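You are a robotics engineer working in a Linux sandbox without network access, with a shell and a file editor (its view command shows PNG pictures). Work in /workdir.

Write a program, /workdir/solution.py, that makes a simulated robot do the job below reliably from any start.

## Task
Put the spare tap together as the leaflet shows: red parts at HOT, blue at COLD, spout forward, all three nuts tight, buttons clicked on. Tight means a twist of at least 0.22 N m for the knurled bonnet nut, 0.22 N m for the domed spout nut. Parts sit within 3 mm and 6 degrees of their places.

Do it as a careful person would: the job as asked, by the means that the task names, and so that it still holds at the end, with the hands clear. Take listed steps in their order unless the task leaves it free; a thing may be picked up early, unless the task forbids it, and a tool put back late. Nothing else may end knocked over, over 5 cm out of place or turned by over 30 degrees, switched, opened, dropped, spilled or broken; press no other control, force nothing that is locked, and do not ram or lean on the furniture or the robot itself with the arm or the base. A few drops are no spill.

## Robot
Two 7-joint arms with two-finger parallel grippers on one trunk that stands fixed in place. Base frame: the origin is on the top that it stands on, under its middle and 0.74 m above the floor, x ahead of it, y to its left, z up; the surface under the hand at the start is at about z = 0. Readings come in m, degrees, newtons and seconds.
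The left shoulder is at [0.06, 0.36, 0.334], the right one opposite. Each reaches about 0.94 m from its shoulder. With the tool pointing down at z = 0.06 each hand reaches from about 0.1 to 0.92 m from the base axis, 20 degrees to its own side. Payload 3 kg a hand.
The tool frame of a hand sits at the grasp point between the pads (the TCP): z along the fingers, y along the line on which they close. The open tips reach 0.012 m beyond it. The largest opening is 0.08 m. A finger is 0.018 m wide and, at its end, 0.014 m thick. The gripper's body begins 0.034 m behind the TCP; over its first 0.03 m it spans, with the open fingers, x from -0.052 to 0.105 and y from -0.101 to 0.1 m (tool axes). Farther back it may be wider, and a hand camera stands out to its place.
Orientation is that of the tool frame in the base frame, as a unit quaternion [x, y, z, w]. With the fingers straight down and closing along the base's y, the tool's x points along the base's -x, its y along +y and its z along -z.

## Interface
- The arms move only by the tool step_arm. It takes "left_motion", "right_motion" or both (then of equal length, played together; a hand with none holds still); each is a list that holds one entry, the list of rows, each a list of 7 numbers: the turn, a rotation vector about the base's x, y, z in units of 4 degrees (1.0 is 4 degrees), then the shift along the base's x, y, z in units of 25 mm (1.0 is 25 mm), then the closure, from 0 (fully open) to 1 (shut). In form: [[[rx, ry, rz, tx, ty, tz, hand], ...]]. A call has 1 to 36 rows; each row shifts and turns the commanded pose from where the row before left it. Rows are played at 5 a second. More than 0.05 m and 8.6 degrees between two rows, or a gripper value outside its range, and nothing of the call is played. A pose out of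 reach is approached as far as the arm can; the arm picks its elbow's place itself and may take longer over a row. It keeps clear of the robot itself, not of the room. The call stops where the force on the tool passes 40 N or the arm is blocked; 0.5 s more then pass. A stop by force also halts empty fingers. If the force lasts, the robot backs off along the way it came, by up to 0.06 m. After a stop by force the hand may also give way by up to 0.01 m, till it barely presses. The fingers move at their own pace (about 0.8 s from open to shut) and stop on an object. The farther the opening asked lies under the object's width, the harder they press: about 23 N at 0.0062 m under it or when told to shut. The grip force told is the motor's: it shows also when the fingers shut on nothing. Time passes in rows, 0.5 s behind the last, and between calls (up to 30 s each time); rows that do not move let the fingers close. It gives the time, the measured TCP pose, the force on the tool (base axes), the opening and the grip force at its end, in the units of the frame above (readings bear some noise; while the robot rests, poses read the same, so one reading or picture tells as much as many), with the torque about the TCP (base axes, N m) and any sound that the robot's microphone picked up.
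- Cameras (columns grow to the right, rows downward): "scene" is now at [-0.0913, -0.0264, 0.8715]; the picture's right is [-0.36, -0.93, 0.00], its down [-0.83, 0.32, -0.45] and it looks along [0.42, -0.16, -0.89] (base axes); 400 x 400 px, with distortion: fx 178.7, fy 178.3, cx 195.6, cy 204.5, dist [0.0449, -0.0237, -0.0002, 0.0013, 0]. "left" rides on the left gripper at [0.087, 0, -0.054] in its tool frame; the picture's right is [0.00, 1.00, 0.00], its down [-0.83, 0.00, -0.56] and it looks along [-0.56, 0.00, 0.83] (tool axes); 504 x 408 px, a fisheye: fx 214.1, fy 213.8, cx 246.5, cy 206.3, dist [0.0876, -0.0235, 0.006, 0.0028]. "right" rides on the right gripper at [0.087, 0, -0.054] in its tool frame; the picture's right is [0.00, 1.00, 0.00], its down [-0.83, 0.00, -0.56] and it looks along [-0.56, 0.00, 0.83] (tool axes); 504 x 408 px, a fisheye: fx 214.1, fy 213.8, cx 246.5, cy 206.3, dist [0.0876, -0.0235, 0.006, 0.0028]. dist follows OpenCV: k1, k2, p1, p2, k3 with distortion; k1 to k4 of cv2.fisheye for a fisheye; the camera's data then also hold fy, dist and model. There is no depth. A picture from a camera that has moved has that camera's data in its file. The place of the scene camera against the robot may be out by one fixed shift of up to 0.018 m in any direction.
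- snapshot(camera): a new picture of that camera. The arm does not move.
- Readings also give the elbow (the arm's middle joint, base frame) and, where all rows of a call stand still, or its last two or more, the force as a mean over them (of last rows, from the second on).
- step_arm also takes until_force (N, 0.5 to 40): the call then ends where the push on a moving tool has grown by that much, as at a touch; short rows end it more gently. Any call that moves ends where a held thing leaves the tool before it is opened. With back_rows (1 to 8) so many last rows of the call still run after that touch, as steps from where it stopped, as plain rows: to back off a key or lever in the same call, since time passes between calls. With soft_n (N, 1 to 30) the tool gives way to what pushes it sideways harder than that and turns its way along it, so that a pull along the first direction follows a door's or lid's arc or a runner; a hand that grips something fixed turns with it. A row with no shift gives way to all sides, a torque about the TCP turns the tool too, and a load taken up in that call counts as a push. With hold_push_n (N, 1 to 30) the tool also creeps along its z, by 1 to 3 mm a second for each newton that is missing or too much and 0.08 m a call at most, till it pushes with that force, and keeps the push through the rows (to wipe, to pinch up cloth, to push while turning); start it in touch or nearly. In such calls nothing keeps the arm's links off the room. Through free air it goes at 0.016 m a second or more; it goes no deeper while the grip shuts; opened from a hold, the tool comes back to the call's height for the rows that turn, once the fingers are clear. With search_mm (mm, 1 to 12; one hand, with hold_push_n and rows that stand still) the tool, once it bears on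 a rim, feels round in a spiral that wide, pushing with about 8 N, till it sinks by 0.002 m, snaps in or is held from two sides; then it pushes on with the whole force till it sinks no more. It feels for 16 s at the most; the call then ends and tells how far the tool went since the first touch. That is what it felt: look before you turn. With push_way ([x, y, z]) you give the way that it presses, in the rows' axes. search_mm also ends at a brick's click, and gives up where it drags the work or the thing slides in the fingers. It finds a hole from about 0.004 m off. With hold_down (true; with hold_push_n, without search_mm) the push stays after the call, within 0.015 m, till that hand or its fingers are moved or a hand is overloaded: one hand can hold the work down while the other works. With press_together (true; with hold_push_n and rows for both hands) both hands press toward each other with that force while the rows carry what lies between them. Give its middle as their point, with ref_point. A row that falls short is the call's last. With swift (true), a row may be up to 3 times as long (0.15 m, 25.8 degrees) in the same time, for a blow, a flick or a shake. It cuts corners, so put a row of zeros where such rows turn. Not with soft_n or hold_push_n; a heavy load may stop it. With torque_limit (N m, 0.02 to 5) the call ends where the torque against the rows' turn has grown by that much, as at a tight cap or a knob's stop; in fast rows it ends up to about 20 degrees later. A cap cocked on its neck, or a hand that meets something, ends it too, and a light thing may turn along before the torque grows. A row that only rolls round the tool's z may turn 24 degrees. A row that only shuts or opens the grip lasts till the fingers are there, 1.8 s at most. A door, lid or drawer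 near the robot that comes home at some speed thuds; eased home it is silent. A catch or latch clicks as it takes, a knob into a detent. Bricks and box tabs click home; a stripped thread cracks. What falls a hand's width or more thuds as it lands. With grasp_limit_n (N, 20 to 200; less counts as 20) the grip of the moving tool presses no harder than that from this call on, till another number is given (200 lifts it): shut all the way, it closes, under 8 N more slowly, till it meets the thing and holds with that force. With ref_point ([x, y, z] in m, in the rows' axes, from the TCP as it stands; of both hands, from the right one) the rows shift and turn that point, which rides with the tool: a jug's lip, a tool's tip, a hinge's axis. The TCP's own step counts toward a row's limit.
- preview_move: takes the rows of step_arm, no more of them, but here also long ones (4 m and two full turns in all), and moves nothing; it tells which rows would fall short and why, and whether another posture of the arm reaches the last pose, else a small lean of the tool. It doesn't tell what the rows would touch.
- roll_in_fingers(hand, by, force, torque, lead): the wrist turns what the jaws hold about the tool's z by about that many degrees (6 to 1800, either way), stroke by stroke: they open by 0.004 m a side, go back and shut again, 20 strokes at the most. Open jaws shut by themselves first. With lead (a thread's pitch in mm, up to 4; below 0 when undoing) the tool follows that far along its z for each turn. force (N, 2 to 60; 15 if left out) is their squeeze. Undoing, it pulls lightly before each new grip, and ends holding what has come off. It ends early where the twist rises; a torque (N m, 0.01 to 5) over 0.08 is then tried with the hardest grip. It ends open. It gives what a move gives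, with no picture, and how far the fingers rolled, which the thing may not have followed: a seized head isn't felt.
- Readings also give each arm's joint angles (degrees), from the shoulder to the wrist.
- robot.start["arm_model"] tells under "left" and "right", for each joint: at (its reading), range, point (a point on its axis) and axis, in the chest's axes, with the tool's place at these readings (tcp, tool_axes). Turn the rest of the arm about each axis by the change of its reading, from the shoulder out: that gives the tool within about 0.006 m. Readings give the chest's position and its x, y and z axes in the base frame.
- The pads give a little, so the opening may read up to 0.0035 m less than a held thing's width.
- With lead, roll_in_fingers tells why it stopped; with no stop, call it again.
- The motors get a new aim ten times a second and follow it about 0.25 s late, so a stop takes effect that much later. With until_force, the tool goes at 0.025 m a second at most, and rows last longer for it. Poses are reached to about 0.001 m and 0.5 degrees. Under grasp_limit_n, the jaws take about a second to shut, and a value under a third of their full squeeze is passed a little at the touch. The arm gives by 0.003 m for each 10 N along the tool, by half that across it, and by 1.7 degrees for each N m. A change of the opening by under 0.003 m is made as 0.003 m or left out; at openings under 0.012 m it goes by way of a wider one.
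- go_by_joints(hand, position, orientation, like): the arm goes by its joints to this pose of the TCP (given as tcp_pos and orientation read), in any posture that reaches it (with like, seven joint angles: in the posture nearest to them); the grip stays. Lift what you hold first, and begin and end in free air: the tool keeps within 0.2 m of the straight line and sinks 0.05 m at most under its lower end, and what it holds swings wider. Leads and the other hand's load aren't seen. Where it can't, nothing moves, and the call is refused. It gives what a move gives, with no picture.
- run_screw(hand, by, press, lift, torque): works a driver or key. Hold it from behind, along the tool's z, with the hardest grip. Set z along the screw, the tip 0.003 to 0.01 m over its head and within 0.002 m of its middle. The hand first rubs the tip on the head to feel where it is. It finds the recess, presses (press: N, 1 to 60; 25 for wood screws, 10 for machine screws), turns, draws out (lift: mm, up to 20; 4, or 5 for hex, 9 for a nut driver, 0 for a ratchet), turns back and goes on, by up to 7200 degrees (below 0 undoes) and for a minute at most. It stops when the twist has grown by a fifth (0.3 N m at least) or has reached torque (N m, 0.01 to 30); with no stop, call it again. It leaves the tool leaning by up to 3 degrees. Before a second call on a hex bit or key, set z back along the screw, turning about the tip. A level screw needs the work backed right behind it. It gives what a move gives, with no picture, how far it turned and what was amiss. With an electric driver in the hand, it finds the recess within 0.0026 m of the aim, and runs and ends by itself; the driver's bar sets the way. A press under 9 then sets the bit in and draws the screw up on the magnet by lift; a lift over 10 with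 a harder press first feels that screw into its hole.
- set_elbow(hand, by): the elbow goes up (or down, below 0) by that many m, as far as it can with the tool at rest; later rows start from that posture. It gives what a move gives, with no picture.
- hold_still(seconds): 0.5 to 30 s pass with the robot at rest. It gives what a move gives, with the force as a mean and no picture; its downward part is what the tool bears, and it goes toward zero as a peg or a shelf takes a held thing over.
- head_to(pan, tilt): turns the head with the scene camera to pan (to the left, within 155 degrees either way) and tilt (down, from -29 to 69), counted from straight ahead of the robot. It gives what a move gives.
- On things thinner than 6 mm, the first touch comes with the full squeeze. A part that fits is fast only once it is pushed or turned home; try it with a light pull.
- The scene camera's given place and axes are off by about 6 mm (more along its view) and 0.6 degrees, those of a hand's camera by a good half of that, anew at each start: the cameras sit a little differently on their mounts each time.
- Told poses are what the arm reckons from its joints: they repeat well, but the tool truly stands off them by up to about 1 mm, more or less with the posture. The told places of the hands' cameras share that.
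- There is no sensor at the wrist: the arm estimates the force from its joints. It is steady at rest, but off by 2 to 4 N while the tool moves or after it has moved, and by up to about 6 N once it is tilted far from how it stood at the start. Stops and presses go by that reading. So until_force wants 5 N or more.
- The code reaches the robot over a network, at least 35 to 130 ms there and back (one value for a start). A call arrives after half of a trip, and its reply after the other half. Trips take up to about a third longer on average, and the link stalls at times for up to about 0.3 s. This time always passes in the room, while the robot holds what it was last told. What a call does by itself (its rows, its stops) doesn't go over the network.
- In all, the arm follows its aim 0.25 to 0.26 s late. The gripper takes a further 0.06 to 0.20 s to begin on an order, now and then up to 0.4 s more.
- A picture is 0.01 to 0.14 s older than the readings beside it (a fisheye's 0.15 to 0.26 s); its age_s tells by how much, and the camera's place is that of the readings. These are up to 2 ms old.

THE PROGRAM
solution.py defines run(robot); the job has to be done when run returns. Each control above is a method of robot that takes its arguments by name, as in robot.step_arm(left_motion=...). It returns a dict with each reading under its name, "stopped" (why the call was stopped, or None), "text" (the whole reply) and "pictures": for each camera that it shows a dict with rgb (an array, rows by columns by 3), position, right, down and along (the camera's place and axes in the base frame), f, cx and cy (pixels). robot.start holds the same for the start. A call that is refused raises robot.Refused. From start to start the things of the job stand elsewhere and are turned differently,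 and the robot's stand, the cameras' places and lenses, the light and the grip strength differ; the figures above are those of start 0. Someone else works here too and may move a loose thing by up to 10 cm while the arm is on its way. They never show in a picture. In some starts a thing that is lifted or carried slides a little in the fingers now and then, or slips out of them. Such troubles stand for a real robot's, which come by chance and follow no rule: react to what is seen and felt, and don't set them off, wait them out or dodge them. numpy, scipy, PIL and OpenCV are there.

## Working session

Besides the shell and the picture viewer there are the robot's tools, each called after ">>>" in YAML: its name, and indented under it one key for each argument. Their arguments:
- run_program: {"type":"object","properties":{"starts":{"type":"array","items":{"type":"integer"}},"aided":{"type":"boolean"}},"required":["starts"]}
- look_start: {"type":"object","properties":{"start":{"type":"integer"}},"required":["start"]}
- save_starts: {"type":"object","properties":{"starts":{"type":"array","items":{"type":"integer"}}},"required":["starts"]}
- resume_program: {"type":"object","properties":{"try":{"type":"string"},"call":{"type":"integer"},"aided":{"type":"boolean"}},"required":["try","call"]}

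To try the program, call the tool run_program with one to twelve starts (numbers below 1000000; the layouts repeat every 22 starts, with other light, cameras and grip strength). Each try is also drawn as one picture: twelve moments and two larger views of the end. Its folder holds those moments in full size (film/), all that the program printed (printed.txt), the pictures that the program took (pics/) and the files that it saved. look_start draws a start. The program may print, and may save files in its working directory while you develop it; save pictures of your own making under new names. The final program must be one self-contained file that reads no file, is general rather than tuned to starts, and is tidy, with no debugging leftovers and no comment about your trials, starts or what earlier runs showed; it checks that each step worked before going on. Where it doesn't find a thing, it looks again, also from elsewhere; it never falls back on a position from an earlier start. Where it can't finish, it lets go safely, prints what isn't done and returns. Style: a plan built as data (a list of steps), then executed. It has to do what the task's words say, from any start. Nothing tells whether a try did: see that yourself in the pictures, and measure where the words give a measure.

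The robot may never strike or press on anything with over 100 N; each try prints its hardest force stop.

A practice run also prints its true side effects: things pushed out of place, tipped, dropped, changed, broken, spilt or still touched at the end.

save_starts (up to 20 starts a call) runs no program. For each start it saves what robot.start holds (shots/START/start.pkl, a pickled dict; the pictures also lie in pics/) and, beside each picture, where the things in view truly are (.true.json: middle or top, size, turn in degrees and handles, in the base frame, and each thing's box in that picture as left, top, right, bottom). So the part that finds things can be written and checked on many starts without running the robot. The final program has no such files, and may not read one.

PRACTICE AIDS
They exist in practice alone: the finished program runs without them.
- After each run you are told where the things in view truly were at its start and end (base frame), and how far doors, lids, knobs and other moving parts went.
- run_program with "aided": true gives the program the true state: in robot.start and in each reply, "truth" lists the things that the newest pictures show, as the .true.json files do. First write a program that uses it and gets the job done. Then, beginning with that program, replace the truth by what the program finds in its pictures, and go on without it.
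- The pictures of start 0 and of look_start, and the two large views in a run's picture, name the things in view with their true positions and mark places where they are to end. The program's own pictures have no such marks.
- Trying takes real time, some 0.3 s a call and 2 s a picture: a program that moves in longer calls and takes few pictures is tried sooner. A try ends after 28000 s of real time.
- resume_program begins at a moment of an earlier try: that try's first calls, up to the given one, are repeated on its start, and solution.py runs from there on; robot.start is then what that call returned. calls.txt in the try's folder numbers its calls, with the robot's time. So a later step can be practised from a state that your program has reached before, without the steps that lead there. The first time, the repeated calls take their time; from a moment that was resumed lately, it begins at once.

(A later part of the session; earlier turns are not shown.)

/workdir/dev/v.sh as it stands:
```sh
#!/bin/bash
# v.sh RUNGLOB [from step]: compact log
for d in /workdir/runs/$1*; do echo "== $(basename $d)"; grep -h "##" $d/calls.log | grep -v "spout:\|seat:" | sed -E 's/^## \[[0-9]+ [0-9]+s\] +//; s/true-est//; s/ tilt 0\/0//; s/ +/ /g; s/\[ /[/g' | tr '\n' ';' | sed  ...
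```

>>> run_program:
  starts: [8,10,11,13,7,12]
  aided: true

```text
start 8: the program ran to its end; ended at 1388 s after 943 calls; force stops 0; side effects: none; picture: runs/043_start8/film.png
truly, at the start (base frame, m): rubber valve seat middle [0.501, -0.313, 0.006], turned 126.0 degrees; red cartridge middle [0.103, 0.109, 0.03], turned -172.0 degrees; acrylic knob middle [0.29, 0.224, 0.016], turned -84.0 degrees; rubber valve seat middle [0.196, -0.295, 0.006], turned -162.0 degrees; blue cartridge middle [0.218, 0.132, 0.03], turned 32.0 degrees; acrylic knob middle [0.551, 0.167, 0.016], turned 78.0 degrees; spray diverter middle [0.195, -0.136, 0.017], turned -71.0 degrees; nylon bearing ring middle [0.301, -0.179, 0.004], turned -119.0 degrees; nylon bearing ring middle [0.178, -0.074, 0.004], turned 88.0 degrees; swivel spout middle [0.346, -0.378, 0.025], turned -152.0 degrees; knurled bonnet nut middle [0.319, 0.015, 0.008], turned 4.0 degrees; red index button middle [0.265, -0.259, 0.005], turned -24.0 degrees; knurled bonnet nut middle [0.318, 0.131, 0.008], turned -89.0 degrees; blue index button middle [0.335, -0.253, 0.005], turned 29.0 degrees; domed spout nut middle [0.407, 0.073, 0.013], turned -124.0 degrees; tap leaflet middle [0.633, -0.103, 0.133], turned -90.0 degrees
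truly, at the end (base frame, m): acrylic knob middle [0.44, -0.048, 0.086], turned -111.0 degrees; blue cartridge middle [0.44, -0.252, 0.078], turned -25.0 degrees; acrylic knob middle [0.439, -0.252, 0.086], turned 50.0 degrees; spray diverter middle [0.439, -0.15, 0.097], turned -98.0 degrees; nylon bearing ring middle [0.44, -0.15, 0.054], turned -146.0 degrees; nylon bearing ring middle [0.441, -0.15, 0.092], turned 31.0 degrees; swivel spout middle [0.36, -0.151, 0.094], turned -90.0 degrees; knurled bonnet nut middle [0.44, -0.048, 0.06], turned 111.0 degrees; red index button middle [0.44, -0.047, 0.107], turned -11.0 degrees; knurled bonnet nut middle [0.44, -0.252, 0.06], turned -73.0 degrees; blue index button middle [0.44, -0.252, 0.107], turned 32.0 degrees; domed spout nut middle [0.44, -0.15, 0.109], turned -7.0 degrees; can opener shell middle [0.31, 0.608, 0.054], turned -90.0 degrees; iron foot weight middle [0.45, 0.6, 0.016], turned 0.0 degrees
Trouble: the hand met something over the spout.
Trouble: the hand met something over the spout.
The tap is assembled.
[943 1388s] end

start 10: the program ran to its end; ended at 1330 s after 854 calls; force stops 0; side effects: none; picture: runs/043_start10/film.png
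truly, at the start (base frame, m): rubber valve seat middle [0.445, -0.007, 0.006], turned 133.0 degrees; red cartridge middle [0.291, -0.215, 0.03], turned 122.0 degrees; acrylic knob middle [0.326, -0.052, 0.016], turned -61.0 degrees; rubber valve seat middle [0.291, -0.324, 0.006], turned 58.0 degrees; blue cartridge middle [0.311, 0.168, 0.03], turned 94.0 degrees; acrylic knob middle [0.215, -0.216, 0.016], turned 112.0 degrees; spray diverter middle [0.47, 0.108, 0.017], turned 38.0 degrees; nylon bearing ring middle [0.195, -0.377, 0.004], turned 180.0 degrees; nylon bearing ring middle [0.223, -0.299, 0.004], turned 22.0 degrees; swivel spout middle [0.344, -0.345, 0.016], turned -97.0 degrees; knurled bonnet nut middle [0.059, -0.124, 0.008], turned 117.0 degrees; red index button middle [0.332, -0.148, 0.005], turned 145.0 degrees; knurled bonnet nut middle [0.272, 0.08, 0.008], turned 20.0 degrees; blue index button middle [0.342, -0.277, 0.005], turned -83.0 degrees; domed spout nut middle [0.362, 0.057, 0.013], turned 135.0 degrees; tap leaflet middle [0.632, -0.236, 0.133], turned -89.0 degrees
truly, at the end (base frame, m): red cartridge middle [0.44, -0.098, 0.078], turned 125.0 degrees; acrylic knob middle [0.44, -0.302, 0.086], turned -107.0 degrees; acrylic knob middle [0.44, -0.098, 0.086], turned 115.0 degrees; spray diverter middle [0.441, -0.2, 0.097], turned 11.0 degrees; nylon bearing ring middle [0.44, -0.2, 0.054], turned -126.0 degrees; nylon bearing ring middle [0.223, -0.299, 0.004], turned 22.0 degrees; swivel spout middle [0.343, -0.33, 0.015], turned -37.0 degrees; knurled bonnet nut middle [0.44, -0.098, 0.06], turned -147.0 degrees; red index button middle [0.44, -0.098, 0.107], turned 178.0 degrees; knurled bonnet nut middle [0.44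, -0.302, 0.06], turned 47.0 degrees; blue index button middle [0.44, -0.302, 0.107], turned -70.0 degrees; domed spout nut middle [0.362, 0.057, 0.013], turned 135.0 degrees; tap leaflet middle [0.632, -0.236, 0.133], turned -89.0 degrees; cartridge holder middle [0.25, -0.07, 0.007], turned -90.0 degrees; can opener shell middle [0.31, 0.558, 0.054], turned -90.0 degrees; spout rest middle [0.347, -0.446, 0.023], turned -89.0 degrees
Trouble: the right arm found no clear way.
Trouble: the right arm found no clear way.
Trouble: the right arm found no clear way.
Trouble: the right arm found no clear way.
Trouble: the right arm found no clear way.
Trouble: the right arm found no clear way.
[854 1330s] 12 ValueError: need at least one array to concatenate @ insist:2200 > carry_out:2165 > fetch:1873 > find:1849 > in_a_blind_spot:1822 > look_for:1806 > note_spout:1256 > find_spout:937 > best_fit:926 > fit_spout:906 > fit_pose:551
[854 1330s] end

start 11: the program ran to its end; ended at 1654 s after 1115 calls; force stops 0; side effects: faucet spout is still touched; picture: runs/043_start11/film.png
truly, at the start (base frame, m): rubber valve seat middle [0.434, -0.147, 0.006], turned -47.0 degrees; red cartridge middle [0.156, -0.242, 0.03], turned -147.0 degrees; acrylic knob middle [0.342, -0.374, 0.016], turned -34.0 degrees; rubber valve seat middle [0.305, -0.247, 0.006], turned 49.0 degrees; blue cartridge middle [0.132, -0.188, 0.03], turned -69.0 degrees; acrylic knob middle [0.536, -0.096, 0.016], turned 73.0 degrees; spray diverter middle [0.391, -0.225, 0.017], turned 127.0 degrees; nylon bearing ring middle [0.19, -0.463, 0.004], turned -129.0 degrees; nylon bearing ring middle [0.364, -0.512, 0.004], turned -110.0 degrees; swivel spout middle [0.243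, -0.549, 0.016], turned 96.0 degrees; knurled bonnet nut middle [0.278, -0.146, 0.008], turned 12.0 degrees; red index button middle [0.271, -0.496, 0.005], turned 12.0 degrees; knurled bonnet nut middle [0.203, -0.081, 0.008], turned -50.0 degrees; blue index button middle [0.296, -0.554, 0.005], turned -151.0 degrees; domed spout nut middle [0.426, 0.013, 0.013], turned -149.0 degrees; tap leaflet middle [0.6, -0.396, 0.133], turned -87.0 degrees
truly, at the end (base frame, m): acrylic knob middle [0.342, -0.374, 0.016], turned -34.0 degrees; acrylic knob middle [0.536, -0.096, 0.016], turned 73.0 degrees; spray diverter middle [0.391, -0.225, 0.017], turned 127.0 degrees; nylon bearing ring middle [0.19, -0.463, 0.004], turned -129.0 degrees; nylon bearing ring middle [0.364, -0.512, 0.004], turned -110.0 degrees; swivel spout middle [0.281, 0.077, 0.164], turned -179.0 degrees; knurled bonnet nut middle [0.255, -0.501, 0.008], turned -126.0 degrees; red index button middle [0.196, -0.548, 0.005], turned 25.0 degrees; knurled bonnet nut middle [0.44, -0.298, 0.06], turned -14.0 degrees; blue index button middle [0.296, -0.554, 0.005], turned -151.0 degrees; domed spout nut middle [0.426, 0.013, 0.013], turned -149.0 degrees; brass spacer middle [0.24, 0.11, 0.01], turned -90.0 degrees; knurled thumb nut middle [0.24, 0.06, 0.005], turned -90.0 degrees; motor stator middle [0.34, 0.133, 0.015], turned -90.0 degrees; bearing bridge middle [0.34, 0.05, 0.004], turned -90.0 degrees; knurled thumb nut middle [0.24, 0.01, 0.005], turned -90.0 degrees
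Trouble: the right arm was stopped: stopped in row 4 (right hand): the held thing left the tool; the commanded pose is now the measured one.
Trouble: a bonnet nut is nowhere to be seen.
Trouble: a bonnet nut is nowhere to be seen.
Trouble: a bonnet nut is nowhere to be seen.
Trouble: there is no bare spot for the spout.
Trouble: there is no bare spot for the spout.
Trouble: there is no bare spot for the spout.
Trouble: there is no bare spot for the spout.
Trouble: there is no bare spot for the spout.
Trouble: there is no bare spot for the spout.
Trouble: there is no bare spot for the spout.
Trouble: there is no bare spot for the spout.
Not done: bonnet nut at COLD.
Not done: knob at HOT.
Not done: knob at COLD.
Not done: red button at HOT.
Not done: blue button at COLD.
Not done: diverter on the post.
Not done: bearing ring on the post.
Not done: spout on the post.
Not done: spout facing forward.
Not done: bearing ring on the post.
Not done: domed nut on the post.
Not done: spout facing forward.
[1115 1654s] end

start 13: the program ran to its end; ended at 1138 s after 756 calls; force stops 0; side effects: none; picture: runs/043_start13/film.png
truly, at the start (base frame, m): rubber valve seat middle [0.469, 0.042, 0.006], turned 37.0 degrees; red cartridge middle [0.146, -0.22, 0.03], turned -28.0 degrees; acrylic knob middle [0.392, 0.036, 0.016], turned -90.0 degrees; blue cartridge middle [0.169, 0.026, 0.03], turned 51.0 degrees; acrylic knob middle [0.234, 0.074, 0.016], turned 110.0 degrees; spray diverter middle [0.341, -0.022, 0.017], turned -141.0 degrees; nylon bearing ring middle [0.139, -0.039, 0.004], turned -77.0 degrees; nylon bearing ring middle [0.203, -0.208, 0.004], turned 71.0 degrees; swivel spout middle [0.233, -0.406, 0.027], turned -9.0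 degrees; knurled bonnet nut middle [0.115, 0.086, 0.008], turned -7.0 degrees; red index button middle [0.337, -0.299, 0.005], turned -4.0 degrees; knurled bonnet nut middle [0.309, 0.042, 0.008], turned -34.0 degrees; blue index button middle [0.379, -0.284, 0.005], turned 66.0 degrees; domed spout nut middle [0.505, 0.097, 0.013], turned 119.0 degrees; tap leaflet middle [0.625, -0.187, 0.133], turned -90.0 degrees; spout rest middle [0.288, -0.432, 0.023], turned -92.0 degrees
truly, at the end (base frame, m): red cartridge middle [0.44, -0.098, 0.078], turned -36.0 degrees; acrylic knob middle [0.44, -0.098, 0.086], turned -108.0 degrees; blue cartridge middle [0.44, -0.301, 0.078], turned -26.0 degrees; acrylic knob middle [0.44, -0.301, 0.086], turned 53.0 degrees; nylon bearing ring middle [0.139, -0.039, 0.004], turned -77.0 degrees; nylon bearing ring middle [0.44, -0.2, 0.054], turned 27.0 degrees; swivel spout middle [0.233, -0.406, 0.027], turned -9.0 degrees; knurled bonnet nut middle [0.44, -0.302, 0.06], turned -70.0 degrees; knurled bonnet nut middle [0.44, -0.098, 0.06], turned 50.0 degrees; blue index button middle [0.44, -0.301, 0.107], turned 69.0 degrees; domed spout nut middle [0.505, 0.097, 0.013], turned 119.0 degrees; can opener shell middle [0.31, 0.558, 0.054], turned -90.0 degrees; iron foot weight middle [0.45, 0.55, 0.016], turned 0.0 degrees; spout rest middle [0.288, -0.432, 0.023], turned -92.0 degrees
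Trouble: no arm finds a way to the rubber seat.
Trouble: no arm finds a way to the spout.
Trouble: no arm finds a way to the spout.
Trouble: no arm finds a way to the spout.
Trouble: no arm finds a way to the spout.
Trouble: no arm finds a way to the spout.
Trouble: no arm finds a way to the spout.
Not done: spout on the post.
Not done: spout facing forward.
Not done: bearing ring on the post.
Not done: domed nut on the post.
Not done: spout facing forward.
[756 1138s] end

start 7: the program ran to its end; ended at 1013 s after 746 calls; force stops 0; side effects: faucet spout is still touched; picture: runs/043_start7/film.png
truly, at the start (base frame, m): rubber valve seat middle [0.283, 0.109, 0.006], turned 93.0 degrees; red cartridge middle [0.11, -0.142, 0.03], turned 47.0 degrees; acrylic knob middle [0.321, 0.18, 0.016], turned 14.0 degrees; rubber valve seat middle [0.347, -0.151, 0.006], turned 78.0 degrees; blue cartridge middle [0.215, 0.059, 0.03], turned -149.0 degrees; acrylic knob middle [0.322, 0.055, 0.016], turned 109.0 degrees; spray diverter middle [0.34, -0.118, 0.017], turned 91.0 degrees; nylon bearing ring middle [0.244, -0.206, 0.004], turned 109.0 degrees; nylon bearing ring middle [0.312, -0.224, 0.004], turned 94.0 degrees; swivel spout middle [0.253, -0.364, 0.03], turned 48.0 degrees; knurled bonnet nut middle [0.144, 0.095, 0.008], turned -17.0 degrees; red index button middle [0.303, -0.311, 0.005], turned -55.0 degrees; knurled bonnet nut middle [0.447, 0.031, 0.008], turned -125.0 degrees; blue index button middle [0.359, -0.379, 0.005], turned -126.0 degrees; domed spout nut middle [0.458, 0.115, 0.013], turned 27.0 degrees; tap leaflet middle [0.609, -0.153, 0.133], turned -93.0 degrees
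truly, at the end (base frame, m): acrylic knob middle [0.44, -0.098, 0.086], turned -13.0 degrees; blue cartridge middle [0.44, -0.302, 0.078], turned 154.0 degrees; acrylic knob middle [0.44, -0.302, 0.086], turned 62.0 degrees; nylon bearing ring middle [0.33, -0.026, 0.004], turned 139.0 degrees; swivel spout middle [0.372, 0.0, 0.289], turned 90.0 degrees; knurled bonnet nut middle [0.44, -0.302, 0.06], turned -119.0 degrees; blue index button middle [0.44, -0.302, 0.107], turned -133.0 degrees; domed spout nut middle [0.458, 0.115, 0.013], turned 27.0 degrees; cartridge holder middle [0.25, -0.07, 0.007], turned -90.0 degrees; tap leaflet middle [0.609, -0.153, 0.133], turned -93.0 degrees; spout rest middle [0.317, -0.444, 0.023], turned -90.0 degrees; motor stator middle [0.34, 0.333, 0.015], turned -90.0 degrees
Trouble: row 1 steps farther than a row can; nothing moved.
Trouble: the right arm found no clear way.
Trouble: the right arm found no clear way.
Trouble: the right arm found no clear way.
Trouble: the right arm found no clear way.
Trouble: the right arm found no clear way.
Trouble: the right arm found no clear way.
Trouble: the right arm found no clear way.
Trouble: the right arm found no clear way.
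Trouble: the right arm found no clear way.
Trouble: the right arm found no clear way.
Trouble: the right arm found no clear way.
Trouble: the right arm found no clear way.
Not done: spout on the post.
Not done: spout facing forward.
Not done: bearing ring on the post.
Not done: domed nut on the post.
Not done: spout facing forward.
[745 1012s] end

start 12: the program ran to its end; ended at 319 s after 190 calls; force stops 0; side effects: none; picture: runs/043_start12/film.png
truly, at the start (base frame, m): acrylic knob middle [0.353, 0.063, 0.016], turned 80.0 degrees; rubber valve seat middle [0.248, 0.076, 0.006], turned 95.0 degrees; blue cartridge middle [0.185, -0.185, 0.03], turned -1.0 degrees; acrylic knob middle [0.425, 0.009, 0.016], turned -100.0 degrees; spray diverter middle [0.48, -0.002, 0.017], turned -171.0 degrees; nylon bearing ring middle [0.325, -0.076, 0.004], turned 149.0 degrees; nylon bearing ring middle [0.32, -0.169, 0.004], turned 138.0 degrees; swivel spout middle [0.37, -0.397, 0.032], turned -67.0 degrees; knurled bonnet nut middle [0.153, -0.03, 0.008], turned 54.0 degrees; red index button middle [0.322, -0.241, 0.005], turned -66.0 degrees; knurled bonnet nut middle [0.363, 0.191, 0.008], turned 46.0 degrees; blue index button middle [0.364, -0.306, 0.005], turned -70.0 degrees; domed spout nut middle [0.479, 0.119, 0.013], turned 144.0 degrees; tap leaflet middle [0.629, -0.2, 0.133], turned -90.0 degrees; can opener leaflet middle [0.629, 0.39, 0.133], turned -90.0 degrees; micro switch block middle [0.435, 0.27, 0.012], turned -90.0 degrees
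truly, at the end (base frame, m): acrylic knob middle [0.353, 0.063, 0.016], turned 80.0 degrees; blue cartridge middle [0.185, -0.185, 0.03], turned -1.0 degrees; acrylic knob middle [0.425, 0.009, 0.016], turned -100.0 degrees; spray diverter middle [0.48, -0.002, 0.017], turned -171.0 degrees; nylon bearing ring middle [0.325, -0.076, 0.004], turned 149.0 degrees; nylon bearing ring middle [0.313, 0.132, 0.004], turned 138.0 degrees; swivel spout middle [0.37, -0.397, 0.032], turned -67.0 degrees; knurled bonnet nut middle [0.153, -0.03, 0.008], turned 54.0 degrees; red index button middle [0.322, -0.241, 0.005], turned -66.0 degrees; knurled bonnet nut middle [0.363, 0.191, 0.008], turned 46.0 degrees; blue index button middle [0.364, -0.306, 0.005], turned -70.0 degrees; domed spout nut middle [0.479, 0.119, 0.013], turned 144.0 degrees; can opener shell middle [0.31, 0.558, 0.054], turned -90.0 degrees; large drive gear middle [0.395, 0.76, 0.009], turned -90.0 degrees; iron foot weight middle [0.45, 0.55, 0.016], turned 0.0 degrees; spout rest middle [0.352, -0.445, 0.023], turned -90.0 degrees
Trouble: no arm finds a way to the red cartridge.
Trouble: no arm finds a way to the red cartridge.
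Trouble: no arm finds a way to the red cartridge.
Trouble: no arm finds a way to the red cartridge.
Trouble: no arm finds a way to the red cartridge.
Trouble: no arm finds a way to the red cartridge.
Not done: red cartridge at HOT.
Not done: blue cartridge at COLD.
Not done: bonnet nut at HOT.
Not done: bonnet nut at COLD.
Not done: knob at HOT.
Not done: knob at COLD.
Not done: red button at HOT.
Not done: blue button at COLD.
Not done: diverter on the post.
Not done: bearing ring on the post.
Not done: spout on the post.
Not done: spout facing forward.
Not done: bearing ring on the post.
Not done: domed nut on the post.
Not done: spout facing forward.
[190 319s] end
```

```bash
cd /workdir; cat > dev/w.sh <<'E'
#!/bin/bash
# w.sh RUN STEP [n]: raw log from the start of a step, without plain looks
awk -v s="STEP $2 " 'index($0,s){f=1} f' /workdir/runs/$1/calls.log | grep -v "snapshot\| r 1 rz0 dz0.0\| l 1 rz0 dz0.0" | sed -E 's/ +/ /g; s/Tz[-0-9.]+ //; s/ would fall short: row/ short:/; s/the arm would meet/meets/; s/; no clear posture.*//; s/; another posture.*/ ALT/' | cut -c1-${4:-170} | head -${3:-30}
E
chmod +x dev/w.sh; dev/w.sh 043_start12 2 14; dev/v.sh 043_start12 | head -3 | cut -c1-600; grep -m1 "cartridge:" runs/043_start12/calls.log | cut -c1-900; echo; dev/w.sh 043_start13 12 12;  dev/v.sh 043_start13 1 | sed -n 2,3p | cut -c1-500
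```

```text
## [183 271s] STEP 2 red cartridge at HOT
## [183 271s] TROUBLE no arm finds a way to the red cartridge @ carry_out>fetch>take>come_down
184 281 r 6 rz0 dz50.0 c0.66 [ 439.5 -302.8 176.6] F [-0.1 -3. -3.5] op27.3 gf0 
## [184 281s] STEP 2 red cartridge at HOT
## [184 281s] TROUBLE no arm finds a way to the red cartridge @ carry_out>fetch>take>come_down
## [184 281s] STEP 2 red cartridge at HOT
## [184 281s] TROUBLE no arm finds a way to the red cartridge @ carry_out>fetch>take>come_down
## [184 281s] STEP 2 red cartridge at HOT
## [184 281s] TROUBLE no arm finds a way to the red cartridge @ carry_out>fetch>take>come_down
## [184 281s] STEP 2 red cartridge at HOT
## [184 281s] TROUBLE no arm finds a way to the red cartridge @ carry_out>fetch>take>come_down
## [184 281s] STEP 2 red cartridge at HOT
## [184 281s] TROUBLE no arm finds a way to the red cartridge @ carry_out>fetch>take>come_down
186 312 l 2 rz-0 dz0.9 c0.00 [239.8 672. 360. ] F [0.4 1.2 1.2] op80.0 gf0 
== 043_start12
tap [440. -200.3 -0. ] 0.06 [array([-1. , -1.5, 1.2, -2.7, 5.3, 1.5]), array([-0.5, 2.8, -1. , 0.3, 2.7, 2.1])];close bearing ring [320. -169.6] right lean0 0.97 moved [-0.5 1.1] [0.5 -0.4 0. ];held [0.5 0.8 -0.6] op36.3;set aside bearing ring [312.2 132.2 0. ];
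 0 rubber seat at HOT;close rubber seat [247.9 75.8] right lean0 0.90 moved [0.1 -0.2] [0. 0.4 0. ];held [0. 0.4 1. ] op14.4;held [-0.4 -0. 0.6] op14.4;held [1.1 0.3 0.6] op14.4;port [0.1 0.5];foot 0.2 [-0.4 -1.1 0.6] ;done [0.1 -0.2 0. ];
## [92 134s] spout:0.89(444,-361) bonnet nut:0.93(363,191) rubber seat:0.93(248,76) bearing ring:0.91(320,-170) bearing ring:0.90(325,-77) bonnet nut:0.90(152,-30) knob:0.89(425,9) blue cartridge:0.89(185,-185) domed nut:0.87(480,119) rubber seat:0.85(151,20) red button:0.82(321,-241) diverter:0.82(480,-2) red cartridge:0.76(92,-11) knob:0.76(353,63) blue button:0.74(364,-306) rubber seat:0.27(544,-564) diverter:0.22(242,360)

## [719 1071s] STEP 12 spout on the post
## [719 1071s] scan [ 223.1 -387.8 15. ]
721 1081 scan r 11 rz-13 dz-7.8 c0.00 [ 293.4 -314.8 142.3] F [-0.7 -3.2 -1.9] op79.9 gf0 
725 1088 scan r 30 rz-116 dz216.8 c0.00 [ 240.2 -672.4 359.8] F [-1.4 -1.2 -0.5] op79.9 gf0 
726 set_elbow {'hand': 'right', 'by': 0.3} []
727 set_elbow {'hand': 'right', 'by': 0.3} []
728 preview_move {} ['left hand short: 24 (row 24: meets the other arm; short by 0.024 m and 1.0 degrees
729 preview_move {} ['left hand short: 23, 24, 25 (row 23: meets the other arm; short by 0.004 m and 0.0 degrees
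730 preview_move {} ['left hand short: 23, 24, 25 (row 23: meets the other arm; short by 0.032 m and 2.0 degrees ALT
732 1094 scan r 14 rz30 dz-216.6 c0.00 [ 263.5 -473. 142.3] F [-3.2 -2.7 -3.4] op79.9 gf0 
736 1101 come_down r 15 rz-30 dz216.8 c0.00 [ 239.9 -672.2 359.7] F [-0.9 -1.1 -1.4] op79.9 gf0 
737 set_elbow {'hand': 'right', 'by': 0.3} []
 1 rubber seat at COLD;TROUBLE no arm finds a way to the rubber seat @ carry_out>fetch>take>come_down;
 1 rubber seat at COLD;close red cartridge [146. -220.6] right lean40 0.94 moved [-0.2 0.7] [0.2 -0.1 0. ];c10 unsuited;held [0.2 -0.1 0. ] op7.9;set aside red cartridge [328. -108. -0.];close rubber seat [141.4 -268. ] right lean50 0.56 moved [0.4 0.8] [0.2 0.2 0. ];c14 unsuited;held [-0.8 -0.8 -0. ] tilt 1/0 op14.0;set aside rubber seat [311.9 -571.9 -0. ];close rubber seat [311.9 -571.9] right lean0 0.90 moved [-0.1 -1.2] [0.2 0.2 0. ];held [0.2 0.2 -0. ] op14.4;held [-0.3 0.4 -0.4] op14.4;he
```

```bash
cd /workdir; dev/w.sh 043_start7 12 42 150; echo; dev/v.sh 043_start10 12 | cut -c1-900; dev/v.sh 043_start11 4 | cut -c1-1100 | head -5;  dev/v.sh 043_start8 12 | cut -c1-500 | head -4
```

```text
## [660 922s] STEP 12 spout on the post
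662 930 come_down r 20 rz-123 dz231.2 c0.40 [ 239.6 -671.7 359.7] F [-0.9 -2.3 -0.6] op47.8 gf0 
663 set_elbow {'hand': 'right', 'by': 0.3} []
665 939 come_down l 36 rz-84 dz-87.5 c0.65 [ 524.8 -115.7 272.5] F [-0.9 0. -1.1] op28.1 gf0 
666 944 come_down l 18 rz-24 dz-200.6 c0.65 [ 256. -364.4 71.5] F [ 0.2 -0.6 -2.1] op28.1 gf0 
667 set_elbow {'hand': 'left', 'by': 0.3} []
668 set_elbow {'hand': 'left', 'by': 0.3} []
670 948 look_closely l 6 rz0 dz20.0 c0.65 [ 300.6 -443.7 92.6] F [ 0.7 -0.3 -1.5] op28.1 gf0 
673 951 look_closely l 6 rz0 dz-20.0 c0.65 [ 256.4 -364.1 72.3] F [ 0.8 0.4 -2.3] op28.1 gf0 
## [675 952s] close spout [ 192. -308.6] left lean33 0.56 moved [-0.5 0.7] true-est [ 0.5 -0.1 -0.5] tilt 5/5 yaw 48.0/48
676 953 come_down l 2 rz-1 dz-0.0 c0.65 [ 255.1 -364.7 72.5] F [ 0.5 -0.3 -3. ] op28.1 gf0 
677 955 come_down l 10 rz0 dz-40.0 c0.65 {'until_force': 8} [ 255. -364.5 32.4] F [ 0.4 -1.3 -1.3] op28.1 gf0 
## [677 955s] c13 unsuited
680 958 take l 2 rz0 dz0.0 c1.00 [ 255. -364.5 32.8] F [-0.4 -1.9 0. ] op17.0 gf43 
681 959 take l 2 rz0 dz4.0 c1.00 [ 254.5 -364.8 35.7] F [ 0.3 -1.3 -4.1] op17.0 gf43 
682 961 take l 4 rz-0 dz36.0 c1.00 [ 254.5 -364.2 72.4] F [ 0. -1.4 -6.4] op17.0 gf43 
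## [684 961s] held true-est [ 0.5 -0.1 -0.5] tilt 5/5 yaw 47.0/48 op17.0
## [684 961s] pass left 190 stations 69.0 114.0 roll 139
686 970 pass_spout l 36 rz-43 dz213.6 c1.00 [370.4 -8.1 284.2] F [ 6.1 2.8 -6.2] op17.0 gf43 
687 972 pass_spout l 3 rz1 dz5.5 c1.00 [369.9 3.5 289.5] F [ 4. 2.2 -6. ] op17.0 gf43 
688 set_elbow {'hand': 'left', 'by': 0.3} []
689 set_elbow {'hand': 'left', 'by': 0.3} []
690 preview_move {} ['right hand short: 20, 21, 22 (row 20: joint 4, 7 at its end (1 is at the shoulder); short by 0.018 m and 5.0 degrees ALT
## [690 974s] TROUBLE the right arm found no clear way @ fetch>set_aside>right_the_spout>hand_over>pass_spout>go
## [690 974s] pass left 190 stations 69.0 114.0 roll 139
692 975 pass_spout l 2 rz-0 dz0.0 c1.00 [370. 3.1 289.3] F [ 5. 3.7 -5.8] op17.0 gf43 
693 set_elbow {'hand': 'left', 'by': 0.3} []
694 set_elbow {'hand': 'left', 'by': 0.3} []
695 preview_move {} ['right hand short: 20, 21, 22 (row 20: joint 4, 7 at its end (1 is at the shoulder); short by 0.022 m and 6.0 degrees ALT
## [695 977s] TROUBLE the right arm found no clear way @ recover>set_aside>right_the_spout>hand_over>pass_spout>go
## [695 977s] pass left 190 stations 69.0 114.0 roll 139
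697 979 pass_spout l 2 rz0 dz-0.2 c1.00 [369.8 2.8 289.3] F [ 6. 4. -6.1] op17.0 gf43 
698 set_elbow {'hand': 'left', 'by': 0.3} []
699 set_elbow {'hand': 'left', 'by': 0.3} []
700 preview_move {} ['right hand short: 20, 21, 22 (row 20: joint 4, 7 at its end (1 is at the shoulder); short by 0.018 m and 5.0 degrees ALT
## [700 981s] TROUBLE the right arm found no clear way @ recover>set_aside>right_the_spout>hand_over>pass_spout>go
## [700 981s] pass left 190 stations 69.0 114.0 roll 139
702 982 pass_spout l 2 rz-0 dz0.3 c1.00 [370.1 3. 290. ] F [ 5.1 3.5 -5.9] op17.0 gf44 
703 set_elbow {'hand': 'left', 'by': 0.3} []
704 set_elbow {'hand': 'left', 'by': 0.3} []
705 preview_move {} ['right hand short: 20, 21, 22 (row 20: joint 4, 7 at its end (1 is at the shoulder); short by 0.022 m and 6.0 degrees ALT
## [705 984s] TROUBLE the right arm found no clear way @ recover>set_aside>right_the_spout>hand_over>pass_spout>go

== 043_start10
 12 spout on the post;scan [498. -112. 0.];scan [712. -14. 0.];end;

== 043_start11
 4 bonnet nut at HOT;close bonnet nut [202.3 -81.7] right lean0 0.97 moved [1. 0.4] [-0.3 0.2 0. ];held [0.7 0.2 -0. ] op33.9;held [1.3 0.4 -1. ] tilt 1/0 op33.9;held [1.4 0.6 -0. ] tilt 1/0 op33.9;port [0. 0.];foot 0.8 [0.4 0. 1.9] ;turned 1131;done [0.8 -0.1 0. ];
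 5 bonnet nut at COLD;close bonnet nut [279.4 -146.6] right lean0 0.97 moved [-1.3 -0.1] [-0.1 0.7 0. ];held [0.3 -0.8 0. ] op33.1;held [1.6 -0.3 -3.7] op31.9;TROUBLE the right arm was stopped: stopped in row 4 (right hand): the held thing left the tool; th @ carry_out>lower>sight_port>look_twice>follow;scan [439.3 -501.3 160.2];
 5 bonnet nut at COLD;scan [375.4 -59.4 22.3];scan [642. -630. 0.];scan [642. -34. 0.];scan [624. -698. 0.];close spout [297.4 -59.4] right lean10 0.51 moved [-0.2 -1. ] [0.1 1.1 -0.9] tilt 11/10 yaw 89.0/89;held [-0.2 0.1 -1.5] tilt 11/10 yaw 89.0/88 op17.4;scan [168.1 52. 22.2];set aside spout [168.8 -27. 2.7];scan [374.9 -60.2 21.9];scan [712. -168. 0.];scan [562. -634. 0.];TROUBLE a bonnet nut is nowhere to be seen @ carry_out>fetch>find;
 5 bonnet nut at COLD;scan [169.1 50.9 21.6];scan [98. -280. 0.];scan [98. -440. 0.];scan [596. -176. 0.];close spout [168.8 -27. ] right lean10 0.94 moved [-0.2 0.2] [-1.2 0.6 0.7] tilt 11/10 yaw 180.0/180;held [-0.2 0.6 0.7] tilt 12/10 yaw 180.0/180 op17.4;scan [344.1 -204. 21.5];set aside spout [344. -283. 2.5];scan [169.2 51.3 20.4];scan [78. -698. 0.];scan [146. -356. 0.];TROUBLE a bonnet nut is nowhere to be seen @ carry_out>fetch>find;
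== 043_start8
 12 spout on the post;close spout [395.4 -450.3] right lean0 0.73 moved [-0.6 0.5] [1.1 -0.2 2.4] tilt 61/66 yaw -152.0/193;TROUBLE the hand met something over the spout @ carry_out>fetch>take>come_down;
 12 spout on the post;close spout [394.7 -449.8] right lean15 0.67 moved [0.1 -0.8] [0.7 0.4 1.3] tilt 61/65 yaw -151.0/193;TROUBLE the hand met something over the spout @ carry_out>fetch>take>come_down;
 12 spout on the post;close spout [394.8 -450.7] right lean0 None;scan [350.4 -384.1 22.8];close spout [388.4 -457.5] right lean14 None;scan [350.7 -386.7 21.6];close spout [387.9 -457. ] right lean1 0.73 moved [0.1 -0.3] [-0.5 0.1 0.2] tilt 61/69 yaw -158.0/186;c20 unsuited;held [0.9 1.2 -0.3] tilt 61/69 yaw -158.0/186 op17.6;pass right 130 stations 39.0 124.0 roll -163;held [-1.7 0.6 -0.9] tilt 123/130 yaw 91.0/257 op17.3;pass left 190 stations 124.0 39.0 roll 7;held [-2.3 2.1 1.1] tilt 94/101
```

```bash
cd /workdir; wc -l src/*.py; ls; ls dev
```

```text
    99 src/a_head.py
   262 src/b_view.py
   201 src/b_wfit.py
    60 src/c_tap.py
    66 src/c_tz_room.py
   150 src/d_parts.py
   119 src/e_spout.py
   172 src/g_arm.py
   154 src/h_bench.py
   160 src/i_scout.py
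   443 src/j_handle.py
   327 src/k_fit.py
    28 src/l_plan.py
    11 src/m_run.py
  2252 total
dev
pics
runs
shots
solution.py
src
start0
arm0.py
base.py
bench0.pkl
bench1.pkl
bench10.pkl
bench11.pkl
bench12.pkl
bench13.pkl
bench14.pkl
bench15.pkl
bench16.pkl
bench17.pkl
bench18.pkl
bench19.pkl
bench2.pkl
bench3.pkl
bench4.pkl
bench5.pkl
bench6.pkl
bench7.pkl
bench8.pkl
build.sh
cal1.pkl
cal10.pkl
cal11.pkl
cal13.pkl
cal17.pkl
cal3.pkl
cal4.pkl
cal7.pkl
cal8.pkl
cam.py
collect.py
data.py
ds.py
ed.py
fake.py
fk.py
layouts.py
lib.py
lib_old.py
log.py
r1.py
r2.py
r3.py
r4.py
res.sh
show.py
spouts.pkl
t1.py
t10.py
t11.py
t12.py
t13.py
t14.py
t2.py
t20.py
t21.py
t22.py
t23.py
t24.py
t25.py
t26.py
t27.py
t28.py
t29.py
t3.py
t30.py
t31.py
t32.py
t33.py
t34.py
t35.py
t36.py
t4.py
t40.py
t41.py
t42.py
t43.py
t44.py
t45.py
t46.py
t47.py
t48.py
t49.py
t5.py
t50.py
t51.py
t52.py
t53.py
t54.py
t55.py
t56.py
t57.py
t58.py
t6.py
t7.py
t8.py
t9.py
v.sh
w.sh
x0.py
x1.py
```

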